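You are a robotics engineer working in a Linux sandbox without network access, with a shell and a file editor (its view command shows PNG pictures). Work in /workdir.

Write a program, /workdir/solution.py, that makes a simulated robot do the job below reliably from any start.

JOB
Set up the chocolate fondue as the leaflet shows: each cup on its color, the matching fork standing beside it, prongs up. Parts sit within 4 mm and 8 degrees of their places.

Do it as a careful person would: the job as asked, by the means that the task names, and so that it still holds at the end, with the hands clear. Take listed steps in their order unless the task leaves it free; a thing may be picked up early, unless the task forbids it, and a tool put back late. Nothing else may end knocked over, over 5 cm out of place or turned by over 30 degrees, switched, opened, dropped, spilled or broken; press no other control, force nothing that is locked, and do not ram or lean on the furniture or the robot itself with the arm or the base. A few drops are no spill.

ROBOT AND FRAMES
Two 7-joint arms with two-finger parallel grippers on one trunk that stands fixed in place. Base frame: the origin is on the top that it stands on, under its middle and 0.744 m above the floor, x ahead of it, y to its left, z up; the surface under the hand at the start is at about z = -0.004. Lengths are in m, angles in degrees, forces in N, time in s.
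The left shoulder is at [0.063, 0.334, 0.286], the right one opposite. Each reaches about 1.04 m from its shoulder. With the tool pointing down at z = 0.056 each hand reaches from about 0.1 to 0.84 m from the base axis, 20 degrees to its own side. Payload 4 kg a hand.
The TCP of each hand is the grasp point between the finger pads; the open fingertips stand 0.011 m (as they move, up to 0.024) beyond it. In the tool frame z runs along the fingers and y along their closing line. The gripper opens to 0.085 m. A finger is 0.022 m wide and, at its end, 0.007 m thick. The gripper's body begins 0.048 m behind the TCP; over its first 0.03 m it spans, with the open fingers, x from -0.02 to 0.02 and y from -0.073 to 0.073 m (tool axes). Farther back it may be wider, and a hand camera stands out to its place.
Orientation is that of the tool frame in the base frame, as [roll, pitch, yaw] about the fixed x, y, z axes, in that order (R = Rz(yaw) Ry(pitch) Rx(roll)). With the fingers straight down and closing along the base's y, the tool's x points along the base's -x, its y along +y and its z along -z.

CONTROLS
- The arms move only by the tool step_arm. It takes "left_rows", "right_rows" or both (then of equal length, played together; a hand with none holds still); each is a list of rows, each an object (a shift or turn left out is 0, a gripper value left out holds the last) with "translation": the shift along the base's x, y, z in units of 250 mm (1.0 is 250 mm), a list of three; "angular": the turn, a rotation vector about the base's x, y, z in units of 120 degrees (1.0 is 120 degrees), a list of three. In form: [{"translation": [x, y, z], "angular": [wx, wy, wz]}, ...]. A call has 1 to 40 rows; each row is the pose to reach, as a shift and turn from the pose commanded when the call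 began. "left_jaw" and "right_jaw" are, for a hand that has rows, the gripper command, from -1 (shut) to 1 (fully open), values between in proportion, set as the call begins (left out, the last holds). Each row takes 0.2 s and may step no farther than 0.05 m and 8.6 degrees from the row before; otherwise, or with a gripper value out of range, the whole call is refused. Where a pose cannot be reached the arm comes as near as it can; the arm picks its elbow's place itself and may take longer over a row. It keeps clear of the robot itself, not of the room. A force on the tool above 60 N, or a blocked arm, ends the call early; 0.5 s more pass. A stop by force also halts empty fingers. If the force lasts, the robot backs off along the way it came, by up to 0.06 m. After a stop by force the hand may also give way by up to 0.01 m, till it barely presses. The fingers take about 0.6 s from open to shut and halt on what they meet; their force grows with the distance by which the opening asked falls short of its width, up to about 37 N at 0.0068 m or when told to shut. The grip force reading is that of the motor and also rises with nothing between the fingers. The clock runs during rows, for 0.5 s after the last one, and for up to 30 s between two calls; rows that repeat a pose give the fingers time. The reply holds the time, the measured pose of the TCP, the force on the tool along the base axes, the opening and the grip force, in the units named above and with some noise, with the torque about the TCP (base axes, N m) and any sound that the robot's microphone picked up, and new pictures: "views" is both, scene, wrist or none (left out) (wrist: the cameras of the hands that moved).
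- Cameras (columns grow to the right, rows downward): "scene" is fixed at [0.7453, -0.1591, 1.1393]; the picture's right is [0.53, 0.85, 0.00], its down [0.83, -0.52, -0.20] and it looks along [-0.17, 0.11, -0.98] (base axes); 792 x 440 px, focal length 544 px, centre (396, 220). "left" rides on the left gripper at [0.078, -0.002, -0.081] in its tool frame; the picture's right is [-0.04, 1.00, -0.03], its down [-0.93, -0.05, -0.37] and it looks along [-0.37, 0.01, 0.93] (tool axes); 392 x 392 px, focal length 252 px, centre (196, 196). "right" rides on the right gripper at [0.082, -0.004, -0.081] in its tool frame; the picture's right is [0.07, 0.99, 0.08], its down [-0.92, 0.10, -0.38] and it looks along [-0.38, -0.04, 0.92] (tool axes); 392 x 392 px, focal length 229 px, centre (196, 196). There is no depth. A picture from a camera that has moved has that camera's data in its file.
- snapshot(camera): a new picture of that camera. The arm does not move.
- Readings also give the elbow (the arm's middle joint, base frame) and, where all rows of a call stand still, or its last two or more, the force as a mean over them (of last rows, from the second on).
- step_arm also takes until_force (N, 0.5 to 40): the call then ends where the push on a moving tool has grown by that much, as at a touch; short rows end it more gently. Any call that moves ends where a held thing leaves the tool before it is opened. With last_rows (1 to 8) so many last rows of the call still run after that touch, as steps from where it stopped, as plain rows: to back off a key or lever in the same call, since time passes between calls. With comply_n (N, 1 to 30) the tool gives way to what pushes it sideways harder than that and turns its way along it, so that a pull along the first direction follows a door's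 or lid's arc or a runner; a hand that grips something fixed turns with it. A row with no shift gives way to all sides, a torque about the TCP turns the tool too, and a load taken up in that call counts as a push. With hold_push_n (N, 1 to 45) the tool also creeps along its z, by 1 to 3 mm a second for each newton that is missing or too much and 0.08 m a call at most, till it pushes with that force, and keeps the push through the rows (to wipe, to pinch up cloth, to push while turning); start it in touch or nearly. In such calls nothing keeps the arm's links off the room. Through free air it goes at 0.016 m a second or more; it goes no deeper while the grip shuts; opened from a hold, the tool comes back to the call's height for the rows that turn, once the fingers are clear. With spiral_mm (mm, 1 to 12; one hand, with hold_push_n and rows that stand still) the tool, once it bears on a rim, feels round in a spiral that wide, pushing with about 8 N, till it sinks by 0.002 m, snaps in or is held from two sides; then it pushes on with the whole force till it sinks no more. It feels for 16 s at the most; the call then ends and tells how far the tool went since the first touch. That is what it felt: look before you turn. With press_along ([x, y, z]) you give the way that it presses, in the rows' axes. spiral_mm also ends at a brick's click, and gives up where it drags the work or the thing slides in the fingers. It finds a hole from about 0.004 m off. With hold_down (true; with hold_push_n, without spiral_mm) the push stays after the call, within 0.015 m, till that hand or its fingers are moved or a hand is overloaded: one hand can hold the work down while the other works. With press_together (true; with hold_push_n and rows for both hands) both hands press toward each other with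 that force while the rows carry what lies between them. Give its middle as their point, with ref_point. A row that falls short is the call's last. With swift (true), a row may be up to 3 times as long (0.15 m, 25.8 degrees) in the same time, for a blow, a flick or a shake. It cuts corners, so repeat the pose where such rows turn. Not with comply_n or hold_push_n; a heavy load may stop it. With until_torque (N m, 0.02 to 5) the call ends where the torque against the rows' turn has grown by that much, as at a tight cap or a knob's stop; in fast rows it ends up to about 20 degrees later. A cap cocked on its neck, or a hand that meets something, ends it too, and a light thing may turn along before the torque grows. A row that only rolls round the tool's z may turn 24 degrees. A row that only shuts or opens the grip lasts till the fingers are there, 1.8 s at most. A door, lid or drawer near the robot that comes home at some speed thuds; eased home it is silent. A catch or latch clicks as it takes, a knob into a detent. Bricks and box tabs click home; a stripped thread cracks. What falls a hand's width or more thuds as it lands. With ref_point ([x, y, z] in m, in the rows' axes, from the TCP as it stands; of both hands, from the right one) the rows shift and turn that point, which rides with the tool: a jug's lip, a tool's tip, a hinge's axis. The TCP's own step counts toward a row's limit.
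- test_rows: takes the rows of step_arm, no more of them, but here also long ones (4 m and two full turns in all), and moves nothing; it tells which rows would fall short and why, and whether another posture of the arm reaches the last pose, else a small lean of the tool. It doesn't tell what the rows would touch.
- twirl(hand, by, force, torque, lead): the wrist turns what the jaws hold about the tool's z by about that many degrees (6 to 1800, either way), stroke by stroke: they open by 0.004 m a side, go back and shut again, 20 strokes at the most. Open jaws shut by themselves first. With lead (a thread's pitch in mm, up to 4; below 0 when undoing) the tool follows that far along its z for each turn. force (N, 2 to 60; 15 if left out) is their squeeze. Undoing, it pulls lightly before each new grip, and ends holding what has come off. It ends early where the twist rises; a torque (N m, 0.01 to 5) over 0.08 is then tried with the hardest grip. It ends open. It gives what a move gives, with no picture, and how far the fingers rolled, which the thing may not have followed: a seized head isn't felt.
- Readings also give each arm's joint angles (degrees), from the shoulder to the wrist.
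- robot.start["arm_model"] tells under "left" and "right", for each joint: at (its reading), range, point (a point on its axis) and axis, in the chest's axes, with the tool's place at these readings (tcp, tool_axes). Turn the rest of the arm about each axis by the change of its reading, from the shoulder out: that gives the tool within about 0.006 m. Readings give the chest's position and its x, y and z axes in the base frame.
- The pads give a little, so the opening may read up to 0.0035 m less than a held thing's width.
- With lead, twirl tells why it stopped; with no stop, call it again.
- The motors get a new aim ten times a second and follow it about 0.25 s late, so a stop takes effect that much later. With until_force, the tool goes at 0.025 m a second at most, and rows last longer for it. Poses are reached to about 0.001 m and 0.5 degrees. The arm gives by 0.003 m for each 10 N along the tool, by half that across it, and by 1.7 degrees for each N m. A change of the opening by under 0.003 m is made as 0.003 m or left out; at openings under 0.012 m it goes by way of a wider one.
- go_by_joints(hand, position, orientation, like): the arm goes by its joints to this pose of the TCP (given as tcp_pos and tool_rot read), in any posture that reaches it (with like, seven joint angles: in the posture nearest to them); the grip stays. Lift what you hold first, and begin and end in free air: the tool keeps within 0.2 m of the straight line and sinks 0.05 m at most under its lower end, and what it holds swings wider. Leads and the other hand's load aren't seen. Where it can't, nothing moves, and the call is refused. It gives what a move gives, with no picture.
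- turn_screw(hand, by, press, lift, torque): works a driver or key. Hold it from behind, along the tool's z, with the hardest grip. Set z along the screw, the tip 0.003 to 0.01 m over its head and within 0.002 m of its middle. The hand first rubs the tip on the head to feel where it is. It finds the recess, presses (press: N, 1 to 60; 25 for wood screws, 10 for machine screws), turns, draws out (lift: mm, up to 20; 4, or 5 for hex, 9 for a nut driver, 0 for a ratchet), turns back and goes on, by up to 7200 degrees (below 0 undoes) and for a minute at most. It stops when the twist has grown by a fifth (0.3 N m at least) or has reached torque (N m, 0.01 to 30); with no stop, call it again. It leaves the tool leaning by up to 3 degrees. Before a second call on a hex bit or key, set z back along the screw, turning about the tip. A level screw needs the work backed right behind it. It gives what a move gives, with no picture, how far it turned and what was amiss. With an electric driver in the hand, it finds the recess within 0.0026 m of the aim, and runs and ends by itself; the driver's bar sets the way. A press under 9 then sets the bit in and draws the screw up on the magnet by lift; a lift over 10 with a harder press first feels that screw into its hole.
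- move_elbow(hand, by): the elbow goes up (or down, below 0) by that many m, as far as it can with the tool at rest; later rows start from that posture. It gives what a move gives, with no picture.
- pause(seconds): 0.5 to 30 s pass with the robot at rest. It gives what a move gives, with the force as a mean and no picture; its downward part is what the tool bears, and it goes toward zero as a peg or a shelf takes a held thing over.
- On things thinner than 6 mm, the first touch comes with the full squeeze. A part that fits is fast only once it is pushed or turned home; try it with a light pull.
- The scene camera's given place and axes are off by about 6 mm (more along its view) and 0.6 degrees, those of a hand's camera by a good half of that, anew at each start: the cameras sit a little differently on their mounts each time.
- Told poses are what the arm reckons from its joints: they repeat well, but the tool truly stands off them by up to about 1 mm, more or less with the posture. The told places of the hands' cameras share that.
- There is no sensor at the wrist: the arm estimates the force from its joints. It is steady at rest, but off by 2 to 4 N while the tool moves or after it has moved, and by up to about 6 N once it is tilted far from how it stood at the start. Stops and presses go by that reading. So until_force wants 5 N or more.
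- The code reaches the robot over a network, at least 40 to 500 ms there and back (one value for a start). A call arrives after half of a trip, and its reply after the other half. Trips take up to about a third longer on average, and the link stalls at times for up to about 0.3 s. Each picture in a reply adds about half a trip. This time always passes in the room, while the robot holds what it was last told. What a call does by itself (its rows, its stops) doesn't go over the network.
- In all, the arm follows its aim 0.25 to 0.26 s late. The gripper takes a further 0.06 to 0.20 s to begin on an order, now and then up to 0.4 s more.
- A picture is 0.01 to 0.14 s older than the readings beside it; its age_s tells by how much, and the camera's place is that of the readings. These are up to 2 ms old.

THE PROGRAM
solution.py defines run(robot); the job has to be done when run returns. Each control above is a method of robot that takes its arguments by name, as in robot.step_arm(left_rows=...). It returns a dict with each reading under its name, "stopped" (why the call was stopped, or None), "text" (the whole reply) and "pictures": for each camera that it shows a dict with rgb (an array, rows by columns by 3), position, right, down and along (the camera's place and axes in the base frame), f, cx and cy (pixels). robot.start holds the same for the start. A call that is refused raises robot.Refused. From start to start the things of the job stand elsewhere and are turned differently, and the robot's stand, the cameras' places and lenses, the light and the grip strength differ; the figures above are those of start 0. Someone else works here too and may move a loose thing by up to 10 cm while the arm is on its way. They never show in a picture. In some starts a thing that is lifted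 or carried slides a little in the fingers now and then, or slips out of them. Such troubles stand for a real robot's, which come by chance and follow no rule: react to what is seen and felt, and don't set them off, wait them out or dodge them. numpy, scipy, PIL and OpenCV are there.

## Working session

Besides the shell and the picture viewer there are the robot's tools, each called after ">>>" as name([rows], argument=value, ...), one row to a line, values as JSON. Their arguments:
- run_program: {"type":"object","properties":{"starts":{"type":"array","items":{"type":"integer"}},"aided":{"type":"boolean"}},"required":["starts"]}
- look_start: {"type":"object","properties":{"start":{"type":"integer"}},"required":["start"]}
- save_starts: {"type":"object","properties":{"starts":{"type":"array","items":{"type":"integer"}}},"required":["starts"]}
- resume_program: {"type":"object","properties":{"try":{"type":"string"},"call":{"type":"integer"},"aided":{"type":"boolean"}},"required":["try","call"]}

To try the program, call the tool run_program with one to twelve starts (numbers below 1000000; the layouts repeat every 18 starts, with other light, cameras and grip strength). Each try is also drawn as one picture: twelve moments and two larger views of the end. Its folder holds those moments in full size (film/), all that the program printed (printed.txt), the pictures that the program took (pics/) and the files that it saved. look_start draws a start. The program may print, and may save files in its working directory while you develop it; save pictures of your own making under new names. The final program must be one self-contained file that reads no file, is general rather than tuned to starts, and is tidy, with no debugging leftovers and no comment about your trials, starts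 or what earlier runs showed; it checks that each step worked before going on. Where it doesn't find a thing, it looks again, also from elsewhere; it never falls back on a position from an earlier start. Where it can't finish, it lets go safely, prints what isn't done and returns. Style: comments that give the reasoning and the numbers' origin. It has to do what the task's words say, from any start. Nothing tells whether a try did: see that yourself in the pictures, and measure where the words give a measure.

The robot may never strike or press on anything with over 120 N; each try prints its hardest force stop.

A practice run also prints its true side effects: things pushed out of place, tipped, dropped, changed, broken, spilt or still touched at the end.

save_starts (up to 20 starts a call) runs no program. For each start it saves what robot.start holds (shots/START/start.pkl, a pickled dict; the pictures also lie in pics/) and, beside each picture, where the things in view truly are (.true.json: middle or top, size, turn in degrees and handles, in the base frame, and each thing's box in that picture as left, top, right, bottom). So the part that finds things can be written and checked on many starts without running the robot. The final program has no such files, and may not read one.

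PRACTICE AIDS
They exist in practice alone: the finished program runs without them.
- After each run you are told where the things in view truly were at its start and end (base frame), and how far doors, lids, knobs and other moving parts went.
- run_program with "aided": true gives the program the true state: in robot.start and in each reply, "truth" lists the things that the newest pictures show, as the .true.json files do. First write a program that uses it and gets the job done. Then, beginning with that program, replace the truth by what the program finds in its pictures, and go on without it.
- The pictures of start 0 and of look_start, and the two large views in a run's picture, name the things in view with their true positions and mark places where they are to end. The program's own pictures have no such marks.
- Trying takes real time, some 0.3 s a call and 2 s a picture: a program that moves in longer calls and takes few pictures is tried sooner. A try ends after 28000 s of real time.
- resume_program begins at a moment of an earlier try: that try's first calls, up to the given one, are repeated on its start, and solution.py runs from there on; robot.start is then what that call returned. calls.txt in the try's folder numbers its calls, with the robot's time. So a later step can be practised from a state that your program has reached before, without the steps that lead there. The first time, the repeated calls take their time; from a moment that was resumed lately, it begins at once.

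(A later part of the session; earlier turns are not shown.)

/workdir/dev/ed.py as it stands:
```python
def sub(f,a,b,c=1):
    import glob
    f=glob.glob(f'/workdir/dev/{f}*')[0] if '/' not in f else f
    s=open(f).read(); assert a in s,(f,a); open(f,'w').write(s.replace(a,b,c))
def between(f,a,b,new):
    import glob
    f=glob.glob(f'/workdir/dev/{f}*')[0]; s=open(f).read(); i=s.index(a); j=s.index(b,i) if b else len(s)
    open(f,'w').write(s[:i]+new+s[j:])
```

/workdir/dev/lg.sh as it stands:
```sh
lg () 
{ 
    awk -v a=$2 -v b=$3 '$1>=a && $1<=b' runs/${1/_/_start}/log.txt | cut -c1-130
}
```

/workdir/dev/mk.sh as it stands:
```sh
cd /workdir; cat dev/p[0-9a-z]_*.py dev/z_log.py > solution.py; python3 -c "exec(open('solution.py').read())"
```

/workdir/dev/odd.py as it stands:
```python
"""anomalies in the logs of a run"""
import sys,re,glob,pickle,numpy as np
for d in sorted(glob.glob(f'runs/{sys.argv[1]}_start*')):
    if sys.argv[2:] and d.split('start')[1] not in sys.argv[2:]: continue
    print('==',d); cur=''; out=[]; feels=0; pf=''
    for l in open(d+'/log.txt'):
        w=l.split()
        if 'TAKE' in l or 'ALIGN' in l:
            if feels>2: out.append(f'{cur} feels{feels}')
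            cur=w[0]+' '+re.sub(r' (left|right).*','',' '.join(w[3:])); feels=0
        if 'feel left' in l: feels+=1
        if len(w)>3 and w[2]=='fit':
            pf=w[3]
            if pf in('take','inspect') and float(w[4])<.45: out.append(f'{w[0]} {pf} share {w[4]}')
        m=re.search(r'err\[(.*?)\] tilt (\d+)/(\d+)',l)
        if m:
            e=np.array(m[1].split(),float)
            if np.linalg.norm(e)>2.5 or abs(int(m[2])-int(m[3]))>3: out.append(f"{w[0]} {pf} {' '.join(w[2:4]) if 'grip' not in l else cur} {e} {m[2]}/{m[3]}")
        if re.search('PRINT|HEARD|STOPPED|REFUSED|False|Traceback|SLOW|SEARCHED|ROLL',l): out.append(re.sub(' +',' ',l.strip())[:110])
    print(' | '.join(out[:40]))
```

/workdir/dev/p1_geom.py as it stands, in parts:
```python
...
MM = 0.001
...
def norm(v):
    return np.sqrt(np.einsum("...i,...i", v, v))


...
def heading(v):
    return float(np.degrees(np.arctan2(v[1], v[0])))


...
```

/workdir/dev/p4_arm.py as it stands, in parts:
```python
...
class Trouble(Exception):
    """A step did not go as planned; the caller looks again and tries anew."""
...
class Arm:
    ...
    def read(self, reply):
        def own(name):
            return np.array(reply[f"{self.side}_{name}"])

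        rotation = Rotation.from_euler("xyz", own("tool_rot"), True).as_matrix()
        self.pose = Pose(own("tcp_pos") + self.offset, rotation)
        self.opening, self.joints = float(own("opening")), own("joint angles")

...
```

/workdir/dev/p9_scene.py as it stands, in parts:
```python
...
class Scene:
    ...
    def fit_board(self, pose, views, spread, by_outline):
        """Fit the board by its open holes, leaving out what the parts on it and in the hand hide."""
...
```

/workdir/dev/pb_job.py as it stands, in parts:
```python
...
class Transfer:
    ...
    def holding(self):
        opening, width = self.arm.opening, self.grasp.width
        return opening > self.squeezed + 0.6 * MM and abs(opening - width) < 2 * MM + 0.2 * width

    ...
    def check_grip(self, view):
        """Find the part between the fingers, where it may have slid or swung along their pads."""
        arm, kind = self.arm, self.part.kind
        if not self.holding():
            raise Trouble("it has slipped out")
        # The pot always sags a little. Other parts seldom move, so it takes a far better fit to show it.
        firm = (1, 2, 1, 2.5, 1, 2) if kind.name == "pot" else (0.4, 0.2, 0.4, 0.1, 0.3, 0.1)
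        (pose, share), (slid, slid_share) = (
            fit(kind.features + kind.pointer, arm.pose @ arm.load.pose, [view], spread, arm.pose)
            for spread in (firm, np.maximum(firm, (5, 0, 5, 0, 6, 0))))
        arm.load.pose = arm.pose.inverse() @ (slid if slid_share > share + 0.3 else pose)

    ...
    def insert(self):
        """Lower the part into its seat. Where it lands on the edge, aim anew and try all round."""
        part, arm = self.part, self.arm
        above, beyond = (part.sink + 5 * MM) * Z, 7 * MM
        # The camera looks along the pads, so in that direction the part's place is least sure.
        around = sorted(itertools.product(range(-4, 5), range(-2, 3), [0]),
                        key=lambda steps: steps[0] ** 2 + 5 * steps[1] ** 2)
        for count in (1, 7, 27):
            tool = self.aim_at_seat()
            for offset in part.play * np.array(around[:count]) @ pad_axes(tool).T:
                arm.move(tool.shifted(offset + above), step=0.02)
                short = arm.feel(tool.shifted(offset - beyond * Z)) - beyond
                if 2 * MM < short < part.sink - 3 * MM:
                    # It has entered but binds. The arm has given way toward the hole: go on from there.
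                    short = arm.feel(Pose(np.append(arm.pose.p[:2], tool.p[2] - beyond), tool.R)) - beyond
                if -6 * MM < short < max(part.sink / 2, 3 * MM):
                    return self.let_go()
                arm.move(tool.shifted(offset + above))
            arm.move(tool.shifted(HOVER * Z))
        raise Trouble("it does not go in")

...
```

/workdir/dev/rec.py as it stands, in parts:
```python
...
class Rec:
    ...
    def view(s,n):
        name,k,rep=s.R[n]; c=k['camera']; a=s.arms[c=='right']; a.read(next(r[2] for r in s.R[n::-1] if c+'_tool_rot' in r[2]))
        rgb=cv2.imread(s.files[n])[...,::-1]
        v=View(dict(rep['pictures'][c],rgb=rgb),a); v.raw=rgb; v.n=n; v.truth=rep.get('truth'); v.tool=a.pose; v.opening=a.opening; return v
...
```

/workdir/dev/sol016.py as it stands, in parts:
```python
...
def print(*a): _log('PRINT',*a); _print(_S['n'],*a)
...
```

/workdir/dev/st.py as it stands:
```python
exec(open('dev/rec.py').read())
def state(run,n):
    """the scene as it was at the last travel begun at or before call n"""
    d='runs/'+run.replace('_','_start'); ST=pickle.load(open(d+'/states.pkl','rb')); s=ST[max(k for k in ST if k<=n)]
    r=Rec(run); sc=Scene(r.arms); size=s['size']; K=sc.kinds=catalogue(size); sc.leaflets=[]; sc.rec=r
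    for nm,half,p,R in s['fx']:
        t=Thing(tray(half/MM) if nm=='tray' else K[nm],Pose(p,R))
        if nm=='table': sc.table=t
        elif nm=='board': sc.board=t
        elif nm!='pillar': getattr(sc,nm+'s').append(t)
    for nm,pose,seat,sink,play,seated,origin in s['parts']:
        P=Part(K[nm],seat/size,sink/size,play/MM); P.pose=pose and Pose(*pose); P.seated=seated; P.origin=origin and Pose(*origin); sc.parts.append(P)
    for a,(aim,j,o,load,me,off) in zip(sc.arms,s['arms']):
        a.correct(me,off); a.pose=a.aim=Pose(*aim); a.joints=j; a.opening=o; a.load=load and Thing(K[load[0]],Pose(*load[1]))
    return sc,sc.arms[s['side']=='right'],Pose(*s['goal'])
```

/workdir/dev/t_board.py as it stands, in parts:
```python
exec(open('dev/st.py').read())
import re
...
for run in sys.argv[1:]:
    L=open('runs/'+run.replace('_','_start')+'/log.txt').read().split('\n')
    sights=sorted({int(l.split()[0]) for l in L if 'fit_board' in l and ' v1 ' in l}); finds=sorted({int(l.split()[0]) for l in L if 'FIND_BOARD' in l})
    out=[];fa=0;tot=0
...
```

```bash
cd /workdir && cat > /tmp/t.py <<'E'
exec(open('dev/st.py').read())
for run in sys.argv[1:]:
    L=open('runs/'+run.replace('_','_start')+'/log.txt').read().split('\n')
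    sights=sorted({int(l.split()[0]) for l in L if 'fit_board' in l and ' v1 ' in l})
    out=[]; b0=None
    for n in sights:
        sc,arm,_=state(run,n); v=sc.rec.view(n); b=sc.board.pose; b0=b0 or b
        p,s=sc.fit_board(b,[v],(1,1,.5,0,0,.2),1); out.append(f'{s*100:.0f}'+(f'({norm(b.p-b0.p)*1000:.0f}mm,{heading(b0.R.T@b.R[:,0]):.1f})' if norm(b.p-b0.p)>.001 else ''))
    print(run,*out,flush=True)
E
export OMP_NUM_THREADS=1; (python3 /tmp/t.py 020_50 020_51 020_53 020_55 020_56 020_57 > /tmp/a.txt 2>&1 &  python3 /tmp/t.py 020_58 020_59 020_60 020_61 020_72 > /tmp/b.txt 2>&1; wait); cat /tmp/a.txt /tmp/b.txt
```

```text
020_50 69 80 79 80 79 73 80 82 82 78 81 74 79 81 70 69 71 70 76 70 67 55 58 70 70
020_51 80 84 79 79 81 75 75 80 78 85 75 83 84 77 78 85 76 77 54 48
020_53 62 70 68 88 75 67 69 74 71 72 75 67 63 83 67 80 73 71 65 82
020_55 49 78 64 87 74 81 64 68 63 68 50 64 66 73 76 71 73 77 49 46
020_56 69 75 74 70 66 76 62 64 66 79 72 70 72 73 78 67 75 71 67 45
020_57 78 88 81 83 78 79 77 78 81 80 74 64 74 87 88 79 71 78 76 78 75
020_58 74 83 76 91 78 76 74 75 78 86 72 66 76 79 74 84 70 75 78 71 77
020_59 75 82 66 79 73 75 71 75 74 82 69 74 76 84 77 71 68 64 62 57
020_60 78 84 81 65 70 79 69 74 73 83 80 73 78 77 87 73 83 65 67 38 71 74 74 71 31(2mm,-0.4) 32(2mm,-0.4) 16(2mm,-0.4) 17(2mm,-0.4) 15(2mm,-0.4) 12(6mm,1.3) 12(6mm,1.3) 12(6mm,1.3)
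020_61 74 80 81 71 74 77 70 74 77 76 77 76 65 77 77 74 85 72 70 76
020_72 87 89 77 75 85 89 84 83 82 83 85 83 63 81 69 78 82 72 77 78 78 75
```

```bash
cd /workdir && python3 - <<'E'
exec(open('dev/ed.py').read())
sub('pb','''                if -6 * MM < short < max(part.sink / 2, 3 * MM):''','''                if not self.holding():
                    raise Trouble("it has slipped out")
                if -6 * MM < short < max(part.sink / 2, 3 * MM):''')
E
sh dev/mk.sh; OMP_NUM_THREADS=1 python3 -c "import solution" && cat dev/t_dry.py | head -40
```

```text
"""kinematic dry run of the whole job on recorded scenes; args: run_start[:seed of a board shove]"""
exec(open('dev/st.py').read()); _n=__name__; __name__='x'; exec(open('dev/t_plan.py').read().split('\n',1)[1])
def ik(a,pose):
    q=a.joints.copy()
    for _ in range(12):
        _,w,t,R=a.chain.forward(q+np.eye(8,7,-1)); m=np.hstack([w,t,t+.1*R[...,0]]); s=m[1:]-m[0]
        e=np.hstack([pose.p-a.chain.hand*pose.axis,pose.p,pose.p+.1*pose.R[:,0]])-m[0]; e*=min(1,.03/(norm(e)+1e-9))
        q=q+np.linalg.solve(s@s.T+1e-7*np.eye(7),s@e)
    return q
def play(a,rows,opening=None,**k):
    for r in rows[::4]+rows[-1:]: a.joints=ik(a,r)
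    over=np.maximum(a.joints-a.chain.high,a.chain.low-a.joints)-a.chain.MARGINS
    if over.max()>0: OUT.append(f'LIMIT j{over.argmax()+1}')
    a.pose=a.aim=rows[-1]
    if opening is not None: a.opening=opening or getattr(a,'w',.002)
def gbj(a,pose,like): a.pose=a.aim=pose; a.joints=like; N[0]+=1; N[1]=max(N[1],pose.p[2]*bool(a.load))
Arm.play=play; Arm.go_by_joints=gbj; Arm.picture=lambda a:None
_feel=Arm.feel; Arm.feel=lambda a,p:(_feel(a,p.shifted(4*MM*Z*bool(a.load))),4*MM*bool(a.load))[1]
Scene.refit=lambda s,p,*a:(p.pose,1); Scene.sight_board=lambda s,v:s.board.pose; Transfer.check_grip=lambda *a:0; Transfer.holding=lambda s:True
_take=Transfer.take
def take(s): s.arm.w=s.grasp.width; OUT.append(s.arm.side[0]+'%.0f'%angle_between((s.part.pose@s.grasp.tool).axis,-Z)); _take(s); s.arm.w=.002
Transfer.take=take
_plan=plan
def plan(*a):
    P=_plan(*a)
    if sys._getframe(1).f_code.co_name=='move_part': OUT.append('%.0f'%P.cost if P else 'inf')
    return P
def getscene(n):
    if n.startswith('01') and n[:3]>='015':
        sc=state(n,Rec(n).first+1)[0]
    else: sc=loadscene(n)
    for a in sc.arms: gbj(a,a.home,a.posture(a.home))
    return sc
N=[0,0]; OUT=[]
if _n=='__main__':
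  for arg in sys.argv[1:]:
    n,*seed=arg.split(':'); sc=getscene(n); t=time.time(); line=[]
    forks=[p for _,p in open_steps(sc)[-6:]]
    for part in sc.parts[:-6]+forks:
        if seed and part is forks[0]:
```

>>> run_program(starts=[43,52,60,62,63,64,65,66])

```text
start 43: the program ran to its end; ended at 1290 s after 764 calls; force stops 0; side effects: none; picture: runs/021_start43/film.png
truly, at the start (base frame, m): fondue board middle [0.507, -0.116, 0.005], turned 176.0 degrees; candle holder middle [0.524, 0.225, 0.005], turned 99.0 degrees; tea light middle [0.525, 0.288, 0.005], turned 175.0 degrees; stand post middle [0.552, 0.349, 0.037], turned -124.0 degrees; stand post middle [0.514, 0.357, 0.037], turned 125.0 degrees; stand post middle [0.56, 0.388, 0.037], turned 99.0 degrees; stand post middle [0.502, 0.398, 0.037], turned -120.0 degrees; pot rest middle [0.418, 0.392, 0.009], turned -104.0 degrees; fondue pot middle [0.427, 0.28, 0.026], turned -128.0 degrees; red dipping cup middle [0.599, 0.309, 0.014], turned -63.0 degrees; red fondue fork middle [0.42, -0.39, 0.003], turned -93.0 degrees; orange dipping cup middle [0.601, -0.365, 0.014], turned 61.0 degrees; orange fondue fork middle [0.437, -0.271, 0.003], turned 87.0 degrees; yellow dipping cup middle [0.607, 0.37, 0.014], turned -108.0 degrees; yellow fondue fork middle [0.417, -0.469, 0.003], turned -93.0 degrees; green dipping cup middle [0.591, -0.452, 0.014], turned 25.0 degrees
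truly, at the end (base frame, m): fondue board middle [0.507, -0.116, 0.005], turned 176.0 degrees; candle holder middle [0.508, -0.116, 0.018], turned 110.0 degrees; tea light middle [0.508, -0.116, 0.026], turned 126.0 degrees; stand post middle [0.462, -0.155, 0.04], turned 34.0 degrees; stand post middle [0.547, -0.161, 0.04], turned -108.0 degrees; pot rest middle [0.508, -0.115, 0.074], turned 86.0 degrees; fondue pot middle [0.509, -0.092, 0.099], turned 177.0 degrees; red dipping cup middle [0.606, -0.182, 0.027], turned -38.0 degrees; red fondue fork middle [0.652, -0.186, 0.088], turned 176.0 degrees; orange dipping cup middle [0.611, -0.123, 0.027], turned 86.0 degrees; orange fondue fork middle [0.657, -0.127, 0.088], turned 176.0 degrees; yellow dipping cup middle [0.615, -0.064, 0.027], turned -173.0 degrees; yellow fondue fork middle [0.661, -0.068, 0.088], turned -4.0 degrees; green dipping cup middle [0.4, -0.167, 0.027], turned 65.0 degrees; green fondue fork middle [0.353, -0.164, 0.088], turned 176.0 degrees; blue dipping cup middle [0.403, -0.108, 0.027], turned 56.0 degrees
418 pot: it does not go in
764 The fondue is set up.
calls 764 clock 1290.4 cpu 175

start 52: the program ran to its end; ended at 1020 s after 571 calls; force stops 0; side effects: none; picture: runs/021_start52/film.png
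truly, at the start (base frame, m): fondue board middle [0.503, 0.059, 0.006], turned 84.0 degrees; candle holder middle [0.577, 0.328, 0.006], turned -65.0 degrees; tea light middle [0.596, 0.388, 0.006], turned 126.0 degrees; stand post middle [0.608, 0.423, 0.038], turned 6.0 degrees; stand post middle [0.568, 0.428, 0.038], turned 153.0 degrees; stand post middle [0.613, 0.463, 0.038], turned 21.0 degrees; stand post middle [0.549, 0.478, 0.038], turned 116.0 degrees; pot rest middle [0.466, 0.458, 0.01], turned 81.0 degrees; fondue pot middle [0.471, 0.335, 0.028], turned -134.0 degrees; red dipping cup middle [0.653, 0.376, 0.016], turned 59.0 degrees; red fondue fork middle [0.443, -0.319, 0.004], turned -95.0 degrees; orange dipping cup middle [0.622, -0.318, 0.016], turned -70.0 degrees; orange fondue fork middle [0.454, -0.202, 0.004], turned 84.0 degrees; yellow dipping cup middle [0.67, 0.455, 0.016], turned 99.0 degrees; yellow fondue fork middle [0.436, -0.4, 0.004], turned -95.0 degrees; green dipping cup middle [0.602, -0.384, 0.016], turned -161.0 degrees
truly, at the end (base frame, m): fondue board middle [0.503, 0.059, 0.006], turned 84.0 degrees; stand post middle [0.464, 0.108, 0.042], turned -106.0 degrees; stand post middle [0.552, 0.098, 0.042], turned -15.0 degrees; pot rest middle [0.504, 0.059, 0.077], turned -6.0 degrees; fondue pot middle [0.527, 0.057, 0.103], turned 86.0 degrees; red dipping cup middle [0.431, -0.042, 0.029], turned 54.0 degrees; red fondue fork middle [0.426, -0.088, 0.091], turned -96.0 degrees; orange dipping cup middle [0.492, -0.048, 0.029], turned -106.0 degrees; orange fondue fork middle [0.488, -0.095, 0.091], turned -96.0 degrees; yellow dipping cup middle [0.554, -0.054, 0.029], turned 63.0 degrees; yellow fondue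 fork middle [0.549, -0.101, 0.091], turned -96.0 degrees; green dipping cup middle [0.454, 0.173, 0.029], turned -107.0 degrees; green fondue fork middle [0.459, 0.219, 0.091], turned 84.0 degrees; blue dipping cup middle [0.515, 0.165, 0.029], turned 84.0 degrees; blue fondue fork middle [0.519, 0.213, 0.091], turned 84.0 degrees; purple dipping cup middle [0.577, 0.159, 0.029], turned -69.0 degrees
571 The fondue is set up.
calls 571 clock 1019.5 cpu 121

start 60: the program ran to its end; ended at 1115 s after 551 calls; force stops 0; side effects: none; picture: runs/021_start60/film.png
truly, at the start (base frame, m): fondue board middle [0.532, -0.088, 0.003], turned 173.0 degrees; candle holder middle [0.543, 0.17, 0.003], turned 68.0 degrees; tea light middle [0.427, 0.08, -0.001], turned 7.0 degrees; stand post middle [0.573, 0.28, 0.034], turned 56.0 degrees; stand post middle [0.509, 0.298, 0.034], turned -20.0 degrees; stand post middle [0.579, 0.341, 0.034], turned 92.0 degrees; stand post middle [0.521, 0.361, 0.034], turned -35.0 degrees; pot rest middle [0.436, 0.352, 0.006], turned -104.0 degrees; fondue pot middle [0.441, 0.236, 0.024], turned -109.0 degrees; red dipping cup middle [0.634, 0.244, 0.012], turned 130.0 degrees; red fondue fork middle [0.465, -0.416, 0.001], turned -95.0 degrees; orange dipping cup middle [0.633, -0.417, 0.012], turned 15.0 degrees; orange fondue fork middle [0.485, -0.297, 0.001], turned -95.0 degrees; yellow dipping cup middle [0.642, 0.313, 0.012], turned 155.0 degrees; yellow fondue fork middle [0.458, -0.49, 0.001], turned -95.0 degrees; green dipping cup middle [0.637, -0.483, 0.012], turned -127.0 degrees
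truly, at the end (base frame, m): fondue board middle [0.532, -0.088, 0.003], turned 173.0 degrees; candle holder middle [0.532, -0.088, 0.016], turned 45.0 degrees; tea light middle [0.533, -0.088, 0.024], turned 1.0 degrees; stand post middle [0.57, -0.136, 0.038], turned 20.0 degrees; stand post middle [0.484, -0.125, 0.038], turned -87.0 degrees; stand post middle [0.58, -0.05, 0.038], turned -57.0 degrees; pot rest middle [0.533, -0.087, 0.072], turned 83.0 degrees; fondue pot middle [0.535, -0.065, 0.097], turned 174.0 degrees; red dipping cup middle [0.628, -0.16, 0.025], turned 152.0 degrees; red fondue fork middle [0.674, -0.165, 0.086], turned 173.0 degrees; orange dipping cup middle [0.636, -0.1, 0.025], turned 127.0 degrees; orange fondue fork middle [0.682, -0.106, 0.086], turned -7.0 degrees; yellow dipping cup middle [0.643, -0.041, 0.025], turned 103.0 degrees; yellow fondue fork middle [0.689, -0.046, 0.086], turned -7.0 degrees; green dipping cup middle [0.421, -0.135, 0.025], turned -86.0 degrees; green fondue fork middle [0.376, -0.128, 0.086], turned 173.0 degrees
551 The fondue is set up.
calls 551 clock 1114.8 cpu 113

start 62: the program ran to its end; ended at 3080 s after 1082 calls; force stops 0; side effects: none; picture: runs/021_start62/film.png
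truly, at the start (base frame, m): fondue board middle [0.478, -0.083, 0.008], turned 71.0 degrees; candle holder middle [0.535, 0.158, 0.008], turned -104.0 degrees; tea light middle [0.549, 0.224, 0.008], turned -159.0 degrees; stand post middle [0.577, 0.256, 0.04], turned -24.0 degrees; stand post middle [0.518, 0.252, 0.04], turned -10.0 degrees; stand post middle [0.588, 0.294, 0.04], turned -34.0 degrees; stand post middle [0.551, 0.306, 0.04], turned 102.0 degrees; pot rest middle [0.446, 0.313, 0.011], turned -107.0 degrees; fondue pot middle [0.43, 0.195, 0.029], turned -107.0 degrees; red dipping cup middle [0.634, 0.197, 0.017], turned -55.0 degrees; red fondue fork middle [0.342, -0.447, 0.006], turned -96.0 degrees; orange dipping cup middle [0.525, -0.443, 0.017], turned 10.0 degrees; orange fondue fork middle [0.364, -0.334, 0.006], turned 79.0 degrees; yellow dipping cup middle [0.666, 0.266, 0.017], turned -135.0 degrees; yellow fondue fork middle [0.334, -0.522, 0.006], turned -96.0 degrees; green dipping cup middle [0.511, -0.526, 0.017], turned -6.0 degrees
truly, at the end (base frame, m): fondue board middle [0.478, -0.084, 0.008], turned 71.0 degrees; candle holder middle [0.479, -0.083, 0.021], turned -95.0 degrees; tea light middle [0.479, -0.084, 0.029], turned -109.0 degrees; stand post middle [0.533, -0.057, 0.043], turned -68.0 degrees; stand post middle [0.451, -0.028, 0.043], turned 68.0 degrees; pot rest middle [0.478, -0.084, 0.077], turned 160.0 degrees; fondue pot middle [0.383, 0.172, 0.03], turned -117.0 degrees; red dipping cup middle [0.386, -0.162, 0.03], turned -133.0 degrees; red fondue fork middle [0.342, -0.447, 0.006], turned -96.0 degrees; orange dipping cup middle [0.444, -0.183, 0.03], turned 22.0 degrees; orange fondue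 fork middle [0.364, -0.334, 0.006], turned 79.0 degrees; yellow dipping cup middle [0.501, -0.202, 0.03], turned -155.0 degrees; yellow fondue fork middle [0.334, -0.522, 0.006], turned -96.0 degrees; green dipping cup middle [0.456, 0.036, 0.03], turned 4.0 degrees; green fondue fork middle [0.346, -0.41, 0.006], turned -96.0 degrees; blue dipping cup middle [0.513, 0.015, 0.03], turned 136.0 degrees
129 green cup: the fingers did not close on it
336 rest: the fingers met something
411 pot: no hand can take it
517 pot: there was no room for the fingers
605 pot: it is no longer where it was
699 pot: it is not to be found
821 pot: it is no longer where it was
955 pot: it is no longer where it was
1079 pot: it is no longer where it was
1082 Not done: pot, blue fork, orange fork, purple fork, green fork, yellow fork, red fork
calls 1082 clock 3079.9 cpu 7579

start 63: the program ran to its end; ended at 1068 s after 571 calls; force stops 0; side effects: none; picture: runs/021_start63/film.png
truly, at the start (base frame, m): fondue board middle [0.527, 0.052, 0.005], turned -7.0 degrees; candle holder middle [0.538, 0.351, 0.006], turned -87.0 degrees; tea light middle [0.528, 0.411, 0.005], turned -110.0 degrees; stand post middle [0.529, 0.464, 0.039], turned 178.0 degrees; stand post middle [0.467, 0.444, 0.039], turned -173.0 degrees; stand post middle [0.52, 0.505, 0.039], turned 163.0 degrees; stand post middle [0.479, 0.495, 0.039], turned -123.0 degrees; pot rest middle [0.369, 0.443, 0.009], turned -75.0 degrees; fondue pot middle [0.421, 0.329, 0.028], turned -83.0 degrees; red dipping cup middle [0.601, 0.431, 0.016], turned 42.0 degrees; red fondue fork middle [0.501, -0.301, 0.004], turned -86.0 degrees; orange dipping cup middle [0.665, -0.27, 0.016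], turned -76.0 degrees; orange fondue fork middle [0.499, -0.182, 0.004], turned -90.0 degrees; yellow dipping cup middle [0.596, 0.521, 0.016], turned -179.0 degrees; yellow fondue fork middle [0.506, -0.376, 0.004], turned -86.0 degrees; green dipping cup middle [0.686, -0.335, 0.016], turned -118.0 degrees
truly, at the end (base frame, m): fondue board middle [0.527, 0.052, 0.005], turned -7.0 degrees; stand post middle [0.578, 0.091, 0.043], turned 80.0 degrees; stand post middle [0.487, 0.103, 0.043], turned 134.0 degrees; pot rest middle [0.528, 0.052, 0.079], turned 173.0 degrees; fondue pot middle [0.524, 0.028, 0.106], turned -8.0 degrees; red dipping cup middle [0.425, 0.131, 0.029], turned 50.0 degrees; red fondue fork middle [0.377, 0.135, 0.094], turned -7.0 degrees; orange dipping cup middle [0.417, 0.066, 0.029], turned 52.0 degrees; orange fondue fork middle [0.369, 0.072, 0.094], turned -7.0 degrees; yellow dipping cup middle [0.41, 0.003, 0.029], turned 84.0 degrees; yellow fondue fork middle [0.36, 0.01, 0.094], turned 173.0 degrees; green dipping cup middle [0.646, 0.101, 0.029], turned -80.0 degrees; green fondue fork middle [0.694, 0.095, 0.094], turned -7.0 degrees; blue dipping cup middle [0.638, 0.037, 0.029], turned 154.0 degrees; blue fondue fork middle [0.685, 0.031, 0.094], turned 173.0 degrees; purple dipping cup middle [0.63, -0.026, 0.029], turned -172.0 degrees
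571 The fondue is set up.
calls 571 clock 1067.8 cpu 144

start 64: the program ran to its end; ended at 1036 s after 563 calls; force stops 0; side effects: none; picture: runs/021_start64/film.png
truly, at the start (base frame, m): fondue board middle [0.439, -0.021, 0.006], turned 67.0 degrees; candle holder middle [0.581, 0.174, 0.006], turned -67.0 degrees; tea light middle [0.598, 0.273, 0.006], turned 148.0 degrees; stand post middle [0.613, 0.309, 0.037], turned 146.0 degrees; stand post middle [0.575, 0.318, 0.037], turned -136.0 degrees; stand post middle [0.623, 0.346, 0.037], turned -178.0 degrees; stand post middle [0.585, 0.356, 0.037], turned 46.0 degrees; pot rest middle [0.481, 0.358, 0.009], turned -104.0 degrees; fondue pot middle [0.481, 0.245, 0.027], turned 89.0 degrees; red dipping cup middle [0.663, 0.243, 0.015], turned -130.0 degrees; red fondue fork middle [0.401, -0.397, 0.004], turned -106.0 degrees; orange dipping cup middle [0.572, -0.432, 0.015], turned 99.0 degrees; orange fondue fork middle [0.441, -0.299, 0.004], turned 76.0 degrees; yellow dipping cup middle [0.673, 0.331, 0.015], turned 113.0 degrees; yellow fondue fork middle [0.379, -0.471, 0.004], turned -106.0 degrees; green dipping cup middle [0.535, -0.509, 0.015], turned 87.0 degrees
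truly, at the end (base frame, m): fondue board middle [0.439, -0.021, 0.006], turned 67.0 degrees; stand post middle [0.495, 0.002, 0.041], turned 144.0 degrees; stand post middle [0.461, -0.077, 0.041], turned 5.0 degrees; pot rest middle [0.439, -0.02, 0.074], turned 157.0 degrees; fondue pot middle [0.461, -0.03, 0.1], turned 66.0 degrees; red dipping cup middle [0.344, -0.092, 0.028], turned -123.0 degrees; red fondue fork middle [0.326, -0.135, 0.088], turned -113.0 degrees; orange dipping cup middle [0.398, -0.116, 0.028], turned 106.0 degrees; orange fondue fork middle [0.38, -0.159, 0.088], turned -113.0 degrees; yellow dipping cup middle [0.452, -0.141, 0.028], turned 71.0 degrees; yellow fondue fork middle [0.435, -0.182, 0.088], turned -113.0 degrees; green dipping cup middle [0.425, 0.099, 0.028], turned 156.0 degrees; green fondue fork middle [0.443, 0.14, 0.088], turned 67.0 degrees; blue dipping cup middle [0.48, 0.075, 0.028], turned 171.0 degrees; blue fondue fork middle [0.497, 0.117, 0.088], turned 67.0 degrees; purple dipping cup middle [0.534, 0.053, 0.028], turned -101.0 degrees
563 The fondue is set up.
calls 563 clock 1035.7 cpu 136

start 65: the program ran to its end; ended at 998 s after 539 calls; force stops 0; side effects: none; picture: runs/021_start65/film.png
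truly, at the start (base frame, m): fondue board middle [0.473, 0.036, 0.006], turned 175.0 degrees; candle holder middle [0.538, 0.324, 0.006], turned -45.0 degrees; tea light middle [0.61, 0.227, 0.002], turned -67.0 degrees; stand post middle [0.529, 0.455, 0.039], turned 107.0 degrees; stand post middle [0.501, 0.421, 0.039], turned 109.0 degrees; stand post middle [0.522, 0.496, 0.039], turned 35.0 degrees; stand post middle [0.455, 0.489, 0.039], turned -94.0 degrees; pot rest middle [0.373, 0.436, 0.009], turned -80.0 degrees; fondue pot middle [0.42, 0.325, 0.028], turned -92.0 degrees; red dipping cup middle [0.609, 0.432, 0.016], turned -51.0 degrees; red fondue fork middle [0.453, -0.281, 0.003], turned -92.0 degrees; orange dipping cup middle [0.615, -0.276, 0.016], turned 18.0 degrees; orange fondue fork middle [0.464, -0.171, 0.003], turned 95.0 degrees; yellow dipping cup middle [0.576, 0.506, 0.016], turned 8.0 degrees; yellow fondue fork middle [0.451, -0.353, 0.003], turned -92.0 degrees; green dipping cup middle [0.615, -0.347, 0.016], turned 136.0 degrees
truly, at the end (base frame, m): fondue board middle [0.473, 0.036, 0.006], turned 175.0 degrees; stand post middle [0.522, 0.078, 0.043], turned 59.0 degrees; pot rest middle [0.473, 0.037, 0.079], turned 175.0 degrees; fondue pot middle [0.475, 0.061, 0.105], turned 175.0 degrees; red dipping cup middle [0.578, -0.036, 0.029], turned -41.0 degrees; red fondue fork middle [0.627, -0.042, 0.094], turned 175.0 degrees; orange dipping cup middle [0.583, 0.027, 0.029], turned 14.0 degrees; orange fondue fork middle [0.632, 0.022, 0.094], turned 175.0 degrees; yellow dipping cup middle [0.589, 0.089, 0.029], turned -71.0 degrees; yellow fondue fork middle [0.638, 0.086, 0.094], turned -5.0 degrees; green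 dipping cup middle [0.358, -0.016, 0.029], turned 175.0 degrees; green fondue fork middle [0.309, -0.012, 0.094], turned 175.0 degrees; blue dipping cup middle [0.363, 0.046, 0.029], turned 166.0 degrees; blue fondue fork middle [0.315, 0.051, 0.094], turned 175.0 degrees; purple dipping cup middle [0.369, 0.11, 0.029], turned -30.0 degrees; purple fondue fork middle [0.321, 0.114, 0.094], turned -5.0 degrees
539 The fondue is set up.
calls 539 clock 998.1 cpu 131

start 66: the program ran to its end; ended at 1163 s after 604 calls; force stops 0; side effects: none; picture: runs/021_start66/film.png
truly, at the start (base frame, m): fondue board middle [0.506, 0.016, 0.009], turned 97.0 degrees; candle holder middle [0.632, 0.199, 0.005], turned 154.0 degrees; tea light middle [0.516, 0.339, 0.009], turned -156.0 degrees; stand post middle [0.526, 0.389, 0.041], turned 74.0 degrees; stand post middle [0.487, 0.381, 0.041], turned 126.0 degrees; stand post middle [0.518, 0.428, 0.041], turned 74.0 degrees; stand post middle [0.465, 0.443, 0.041], turned 100.0 degrees; pot rest middle [0.397, 0.38, 0.012], turned -78.0 degrees; fondue pot middle [0.415, 0.257, 0.031], turned 127.0 degrees; red dipping cup middle [0.613, 0.359, 0.018], turned -132.0 degrees; red fondue fork middle [0.548, -0.341, 0.007], turned -79.0 degrees; orange dipping cup middle [0.69, -0.291, 0.019], turned 162.0 degrees; orange fondue fork middle [0.512, -0.214, 0.007], turned 95.0 degrees; yellow dipping cup middle [0.592, 0.432, 0.018], turned 10.0 degrees; yellow fondue fork middle [0.563, -0.422, 0.007], turned -79.0 degrees; green dipping cup middle [0.735, -0.374, 0.019], turned -106.0 degrees
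truly, at the end (base frame, m): fondue board middle [0.506, 0.016, 0.009], turned 97.0 degrees; stand post middle [0.545, 0.065, 0.045], turned 88.0 degrees; pot rest middle [0.507, 0.015, 0.08], turned -83.0 degrees; fondue pot middle [0.531, 0.017, 0.106], turned 95.0 degrees; red dipping cup middle [0.458, -0.099, 0.032], turned -140.0 degrees; red fondue fork middle [0.465, -0.146, 0.094], turned -83.0 degrees; orange dipping cup middle [0.52, -0.091, 0.032], turned -176.0 degrees; orange fondue fork middle [0.525, -0.138, 0.094], turned -83.0 degrees; yellow dipping cup middle [0.581, -0.082, 0.032], turned -8.0 degrees; yellow fondue fork middle [0.587, -0.13, 0.094], turned 97.0 degrees; green dipping cup middle [0.432, 0.115, 0.032], turned -39.0 degrees; green fondue fork middle [0.426, 0.162, 0.094], turned 97.0 degrees; blue dipping cup middle [0.493, 0.122, 0.032], turned -122.0 degrees; blue fondue fork middle [0.486, 0.169, 0.094], turned 97.0 degrees; purple dipping cup middle [0.555, 0.129, 0.033], turned 23.0 degrees; purple fondue fork middle [0.548, 0.177, 0.094], turned -83.0 degrees
604 The fondue is set up.
calls 604 clock 1162.6 cpu 132
```

```bash
cd /workdir; python3 dev/odd.py 021; . dev/lg.sh; lg 021_62 0 60 | head -50; lg 021_62 115 130
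```

```text
== runs/021_start43
291 take share 0.35 | 418 671 PRINT pot: it does not go in | 453 752 SEARCHED pot [0.443 0.267 0.026] | 287 pot feels40 | 471 take share 0.36 | 536 yellow fork feels7 | 603 purple fork feels14 | 764 1290 PRINT The fondue is set up.
== runs/021_start52
89 take share 0.42 | 242 post feels8 | 312 take share 0.36 | 571 1020 PRINT The fondue is set up.
== runs/021_start60
207 post feels3 | 302 take share 0.39 | 369 yellow fork feels3 | 394 red fork feels7 | 551 1115 PRINT The fondue is set up.
== runs/021_start62
129 281 PRINT green cup: the fingers did not close on it | 165 368 SEARCHED green cup [ 0.472 -0.441 0.017] | 225 holder feels3 | 279 inspect share 0.44 | 295 inspect share 0.35 | 298 take share 0.36 | 329 inspect share 0.39 | 336 658 PRINT rest: the fingers met something | 372 745 SEARCHED rest [0.446 0.313 0.012] | 396 inspect share 0.35 | 396 inspect share 0.32 | 411 inspect share 0.39 | 411 821 PRINT pot: no hand can take it | 494 1124 SEARCHED pot [0.38 0.234 0.11 ] | 505 inspect share 0.35 | 505 1177 ROLL | 517 1205 PRINT pot: there was no room for the fingers | 588 1463 SEARCHED pot [ 0.367 -0.314 0.131] | 599 inspect share 0.36 | 396 rest feels4 | 605 take share 0.19 | 605 take share 0.00 | 605 1528 PRINT pot: it is no longer where it was | 608 1531 SLOW dq51 dt5.3 off3 | 676 1779 SEARCHED pot None | 699 inspect share 0.36 | 699 1858 PRINT pot: it is not to be found | 781 2148 SEARCHED pot [ 0.374 -0.289 0.151] | 815 inspect share 0.37 | 821 take share 0.15 | 821 take share 0.17 | 821 2262 PRINT pot: it is no longer where it was | 892 2512 SEARCHED pot [ 0.338 -0.458 0.057] | 948 inspect share 0.37 | 955 take share 0.24 | 955 take share 0.20 | 955 2674 PRINT pot: it is no longer where it was | 1029 2940 SEARCHED pot [ 0.362 -0.313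 0.131] | 1073 inspect share 0.36 | 1079 take share 0.16
== runs/021_start63
67 red cup feels3 | 571 1068 PRINT The fondue is set up.
== runs/021_start64
69 take share 0.38 | 82 inspect share 0.43 | 563 1036 PRINT The fondue is set up.
== runs/021_start65
89 take share 0.42 | 222 inspect share 0.44 | 255 inspect share 0.43 | 292 take share 0.38 | 539 998 PRINT The fondue is set up.
== runs/021_start66
260 take share 0.44 | 292 pot feels24 | 419 purple fork feels4 | 472 yellow fork feels4 | 604 1163 PRINT The fondue is set up.
 116   257   feel left 7.5 [0.3 0.5]
 119   260   fit inspect 0.59 v1 [-0.5 -0.4  0.1] [ 0.2  0.4 -0.1]
 119   260   inspect yellow cup True 0.06
 119   260 TAKE green cup right [ 0.511 -0.527  0.017] tilt 0
 124   270   fit take 0.64 v1 [-0.6  0.   0.1] [0.  0.  0.1]
 126   276   feel left 0.0 [-0.6  0. ]
 127   278   shut 0.0 23.9
 129   281 PRINT green cup: the fingers did not close on it
```

View /workdir/runs/021_start62/film.png

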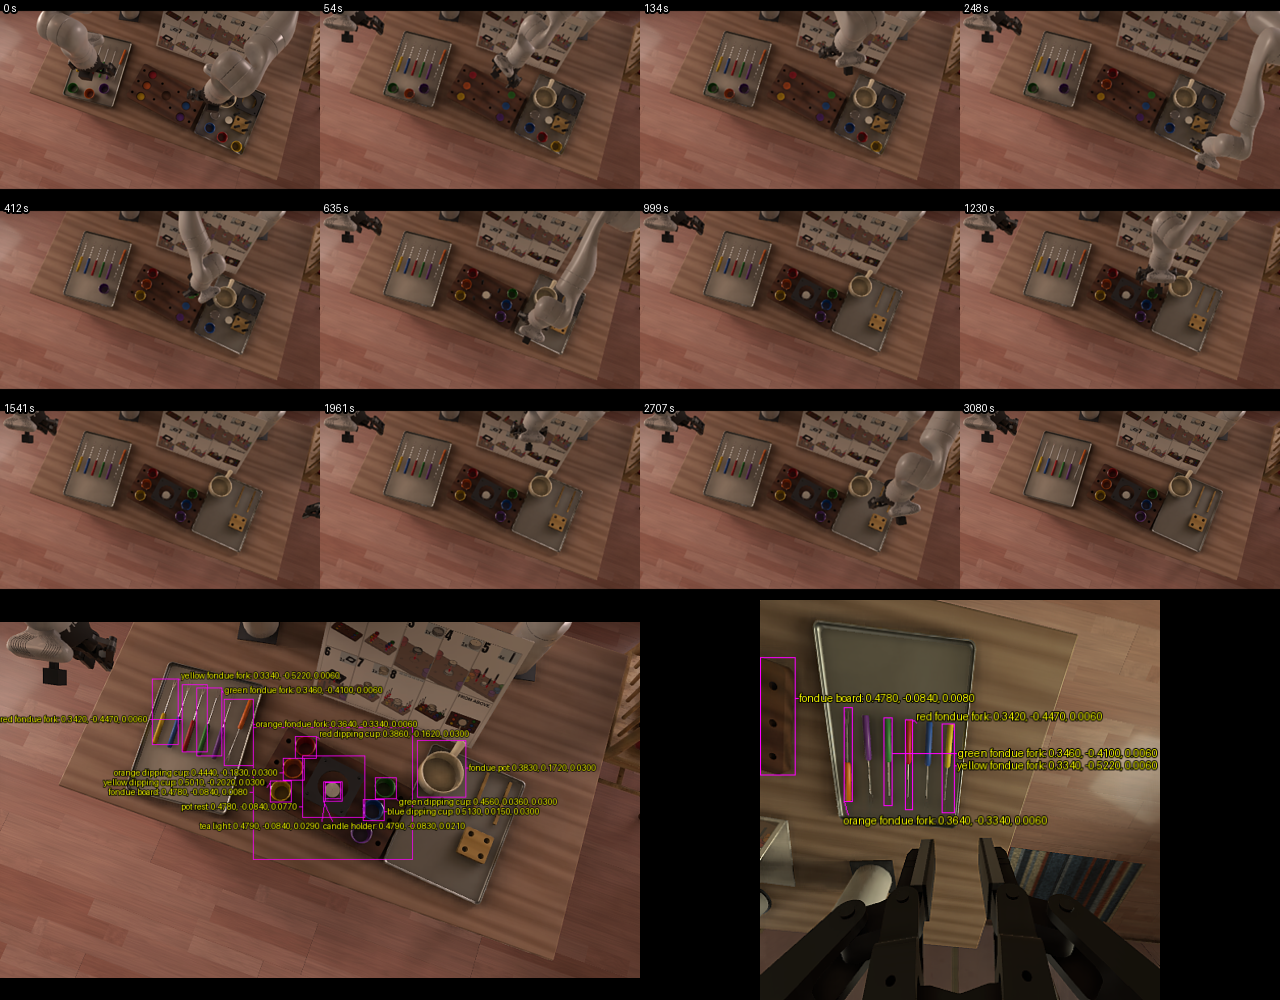

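```bash
cd /workdir && . dev/lg.sh; lg 021_62 0 70 | grep -v fork | head -30; lg 021_62 329 420 | grep -v "fork\|cup\|fit_board\|fit inspect"
```

```text
  66   134 calibrate [ 0.4782 -0.0838  0.0191] 70.5 0.9401 0.88
  66   134   find leaflet [0.57, 0.36, 0.27] [0.199 0.049 0.128]
  66   134   fit find_leaflet 0.57 v3 [ 0.1 -0.   0. ] [ 0.  0. -0.]
  66   134   find red cup [0.68, 0.17, 0.09] [0.634 0.197 0.018]
  66   134   find orange cup [0.58, 0.16, 0.11] [ 0.525 -0.444  0.019]
  66   134   find yellow cup [0.63, 0.28, 0.13] [0.666 0.265 0.019]
  66   134   find green cup [0.67, 0.23] [ 0.511 -0.527  0.018]
  66   134   find blue cup [0.63, 0.15] [0.601 0.136 0.018]
  66   134   find purple cup [0.55, 0.15, 0.13] [ 0.492 -0.38   0.018]
  66   134   find rest [0.54, 0.25, 0.23] [0.446 0.313 0.011]
  66   134   find pot [0.29, 0.29, 0.28] [ 0.379 -0.467  0.03 ]
  66   134   find holder [0.63, 0.39, 0.38] [0.535 0.157 0.008]
  66   134   find tea light [0.78, 0.48, 0.39] [0.55  0.223 0.008]
  66   134   find post [0.69, 0.59, 0.51, 0.48, 0.47, 0.34] [0.518 0.252 0.04 ]
  66   134   find tray [0.49, 0.34, 0.32] [ 0.401 -0.436  0.005]
  66   134   tray 0.52 [0.15893259 0.11293259 0.        ] [ 0.389 -0.435 -0.003]
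  66   134   find tray [0.38, 0.25, 0.21] [0.513 0.228 0.003]
  66   134   tray 0.53 [0.14643259 0.10943259 0.        ] [ 0.514  0.231 -0.003]
  66   134   find block [0.58, 0.33, 0.3] [0.564 0.28  0.008]
  66   134 TAKE red cup left [0.635 0.197 0.017] tilt 0
 329   646   inspect post True 0.45
 329   646 TAKE rest left [0.446 0.313 0.012] tilt 0
 332   651   fit take 0.52 v1 [-0.1 -0.3  0. ] [0.  0.  0.2]
 334   656   feel left 7.9 [ 0.4 -0.1]
 336   658 PRINT rest: the fingers met something
 361   694 FIND_BOARD
 361   694   find rest [0.57, 0.27, 0.21] [0.446 0.313 0.012]
 361   694   find pot [0.39, 0.34, 0.3] [0.217 0.135 0.03 ]
 361   694   find tray [0.74, 0.48, 0.47] [ 0.4   -0.436  0.003]
 361   694   tray 0.85 [0.15593259 0.11293259 0.        ] [ 0.392 -0.435 -0.003]
 361   694   find tray [0.45, 0.2, 0.19] [0.515 0.233 0.002]
 361   694   tray 0.63 [0.14543259 0.10893259 0.        ] [ 0.514  0.23  -0.003]
 361   694   find block [0.69, 0.35, 0.33] [0.564 0.281 0.008]
 361   694 SEARCH rest
 372   745 SEARCHED rest [0.446 0.313 0.012] 
 384   772 FIND_BOARD
 396   797   inspect tea light True 0.35
 396   797   inspect post True 0.3
 396   797   inspect post True 0.07
 396   797   inspect post True 0.06
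 396   797   inspect post True 0.14
 396   797 TAKE rest left [0.446 0.313 0.012] tilt 0
 399   801   fit take 0.56 v1 [ 0.2  0.1 -0. ] [ 0.  0. -0.]
 401   807   feel left -0.4 [ 0.2 -0.3]
 402   808   shut 0.0192 29.8
 403   810   took 0.0192
 406   814   fit check_grip 0.34 v1 [ 0.7 -0.5 -0.7] [0.1 0.1 0. ]
 406   814   fit check_grip 0.40 v1 [ 1.8 -0.  -2.4] [ 0.   0.5 -0. ]
 406   814     grip 0.0192 
 408   819   feel left 7.7 [ 0.6 -0. ]
 411   821   inspect rest True 0.17
 411   821 PRINT pot: no hand can take it
```

```bash
cd /workdir && . dev/lg.sh; lg 021_43 287 345; echo; lg 021_43 465 500 | grep -v "cup\|fit inspect";  echo; lg 021_66 292 345
```

```text
 287   506   fit inspect 0.54 v1 [ 0.6  0.9 -0.1] [-0.6  0.1 -0.5]
 287   506   inspect rest True 0.37
 287   506 TAKE pot left [0.445 0.266 0.026] tilt 0
 291   513   fit take 0.81 v1 [0.3 0.1 0.1] [ 0.  0. -0.]
 291   513   fit take 0.35 v1 [0. 0. 0.] [0.  0.  0.4]
 293   518   feel left -0.1 [-0.   0.3]
 294   519   shut 0.0037 31.4
 295   520   took 0.0037
 298   524   fit check_grip 0.35 v1 [-0.1  3.3  0.8] [-1.6  0.1  0.7]
 298   524   fit check_grip 0.52 v1 [-1.8  1.6  5.7] [-1.4  2.8  1.4]
 298   524     grip 0.0037 
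 298   524   fit fit_board 0.72 v1 [-0.3 -0.2  0.1] [0. 0. 0.]
 300   528   feel left 14.1 [ 0.1 -0.1]
 303   530   fit check_grip 0.42 v1 [-1.   0.8  0.5] [-1.6  1.7  2. ]
 303   530   fit check_grip 0.52 v1 [-1.6 -1.1  6. ] [0.3 2.8 0.7]
 303   530     grip 0.0037 
 303   530   fit fit_board 0.73 v1 [-0.1  0.  -0.1] [ 0.  0. -0.]
 305   533   feel left 12.7 [ 0.  -0.2]
 308   537   feel left 12.4 [ 0.2 -0.2]
 311   541   feel left 12.6 [-0.4 -0.7]
 314   544   feel left 15.5 [ 1.  -0.6]
 317   548   feel left 18.5 [ 0.4 -0.1]
 320   551   feel left 15.2 [ 0.3 -0.8]
 323   555   feel left 12.2 [ 0.6 -0.6]
 326   557   fit check_grip 0.45 v1 [-0.4 -0.5  0.5] [ 0.7  0.8 -0.5]
 326   557   fit check_grip 0.50 v1 [-1.8 -1.7  3.5] [1.9 1.1 0.3]
 326   557     grip 0.0037 
 326   557   fit fit_board 0.69 v1 [-0.2 -0.2  0. ] [0. 0. 0.]
 328   561   feel left 11.6 [-0.1 -0.6]
 331   564   feel left 11.6 [-0.2 -0.1]
 334   568   feel left 11.5 [ 0. -1.]
 337   572   feel left 11.5 [ 0.2 -0.3]
 340   576   feel left 11.8 [ 0.3 -0.4]
 343   580   feel left 11.8 [ 0.2 -0.2]

 465   778 FIND_BOARD
 465   778   fit fit_board 0.81 v3 [0.1 0.2 0. ] [0. 0. 0.]
 465   778   fit fit_board 0.82 v3 [0. 0. 0.] [ 0.  0. -0.]
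 465   778   fit fit_board 0.81 v3 [-8.9 -1.1  0. ] [0.  0.  0.3]
 465   778   fit fit_board 0.82 v3 [-0.  0.  0.] [0. 0. 0.]
 465   778   inspect rest True 0.21
 465   778 TAKE pot left [0.443 0.267 0.026] tilt 0
 471   790   fit take 0.80 v1 [0.2 0.3 0.1] [0.  0.  0.2]
 471   790   fit take 0.36 v1 [0. 0. 0.] [ 0.   0.  -0.3]
 473   796   feel left 0.4 [ 0.1 -0. ]
 474   797   shut 0.0037 30.7
 475   798   took 0.0037
 478   802   fit check_grip 0.49 v1 [-0.2  2.  -0.3] [-1.1  0.1  1.1]
 478   802   fit check_grip 0.49 v1 [-0.2  2.  -0.3] [-1.1  0.1  1.2]
 478   802     grip 0.0037 
 478   802   fit fit_board 0.74 v1 [-0.2 -0.3  0. ] [ 0.  0. -0.]
 480   807   feel left 7.0 [ 0.1 -0.2]
 494   834   inspect pot True 0.15
 494   834 TAKE orange fork right [ 0.389 -0.268  0.003] tilt 34
 498   843   fit take 0.72 v1 [-1.1 -0.1  0. ] [-0.  -0.  -0.2]
 498   843   fit take 0.79 v1 [ 0.1 -0.2  0.1] [ 0.  0. -0.]
 500   848   feel left -0.3 [-0.2  0.2]

 292   558   fit inspect 0.63 v1 [ 0.4  0.9 -0.1] [0.6 0.2 0.2]
 292   558   inspect rest True 0.3
 292   558 TAKE pot right [0.396 0.242 0.031] tilt 0
 298   573   fit take 0.79 v1 [0.5 0.9 0. ] [ 0.   0.  -0.2]
 298   573   fit take 0.45 v1 [ 0. -0. -0.] [0.  0.  2.2]
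 300   579   feel left -0.0 [-0.2 -0.2]
 301   580   shut 0.0036 25.2
 302   581   took 0.0036
 305   584   fit check_grip 0.44 v1 [ 0.4 -0.5  0.6] [ 3.8 -0.2 -0.6]
 305   584   fit check_grip 0.69 v1 [-1.2 -1.6  6.8] [ 1.4 -2.2 -2.6]
 305   584     grip 0.0036 
 305   584   fit fit_board 0.82 v1 [-0.1 -0.1  0. ] [0. 0. 0.]
 307   588   feel left 12.7 [0.2 0.6]
 310   591   fit check_grip 0.64 v1 [ 0.6 -3.3  0.8] [-1.1 -0.5 -1.4]
 310   591   fit check_grip 0.69 v1 [-0.9 -1.1  5. ] [-2.1 -1.8 -1.7]
 310   591     grip 0.0036 
 310   591   fit fit_board 0.84 v1 [-0.1 -0.2  0. ] [ 0.  0. -0.]
 312   595   feel left 11.9 [-0.2  0.7]
 315   599   feel left 12.1 [ 0.4 -0.1]
 318   603   feel left 16.4 [0.1 0.5]
 321   607   feel left 11.7 [-0.2  0.5]
 324   611   feel left 17.1 [0.1 0. ]
 327   615   feel left 11.8 [0.3 0.1]
 330   619   feel left 16.0 [0.2 0.4]
 333   621   fit check_grip 0.64 v1 [0.1 0.5 0.7] [ 0.2 -1.3  0.5]
 333   621   fit check_grip 0.70 v1 [-1.4  1.9  4.4] [-1.4 -1.6 -0.5]
 333   621     grip 0.0036 
 333   621   fit fit_board 0.84 v1 [ 0.  -0.1 -0.1] [ 0.  0. -0.]
 335   626   feel left 10.9 [0.3 0.7]
 336   627   feel left 10.9 [ 0.1 -0.9]
 339   631   feel left 10.9 [0.3 0.4]
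 340   633   feel left 10.9 [0.2 0.2]
 343   637   feel left 10.9 [0.1 1. ]
 344   639   feel left 11.1 [ 0.1 -0.6]
```

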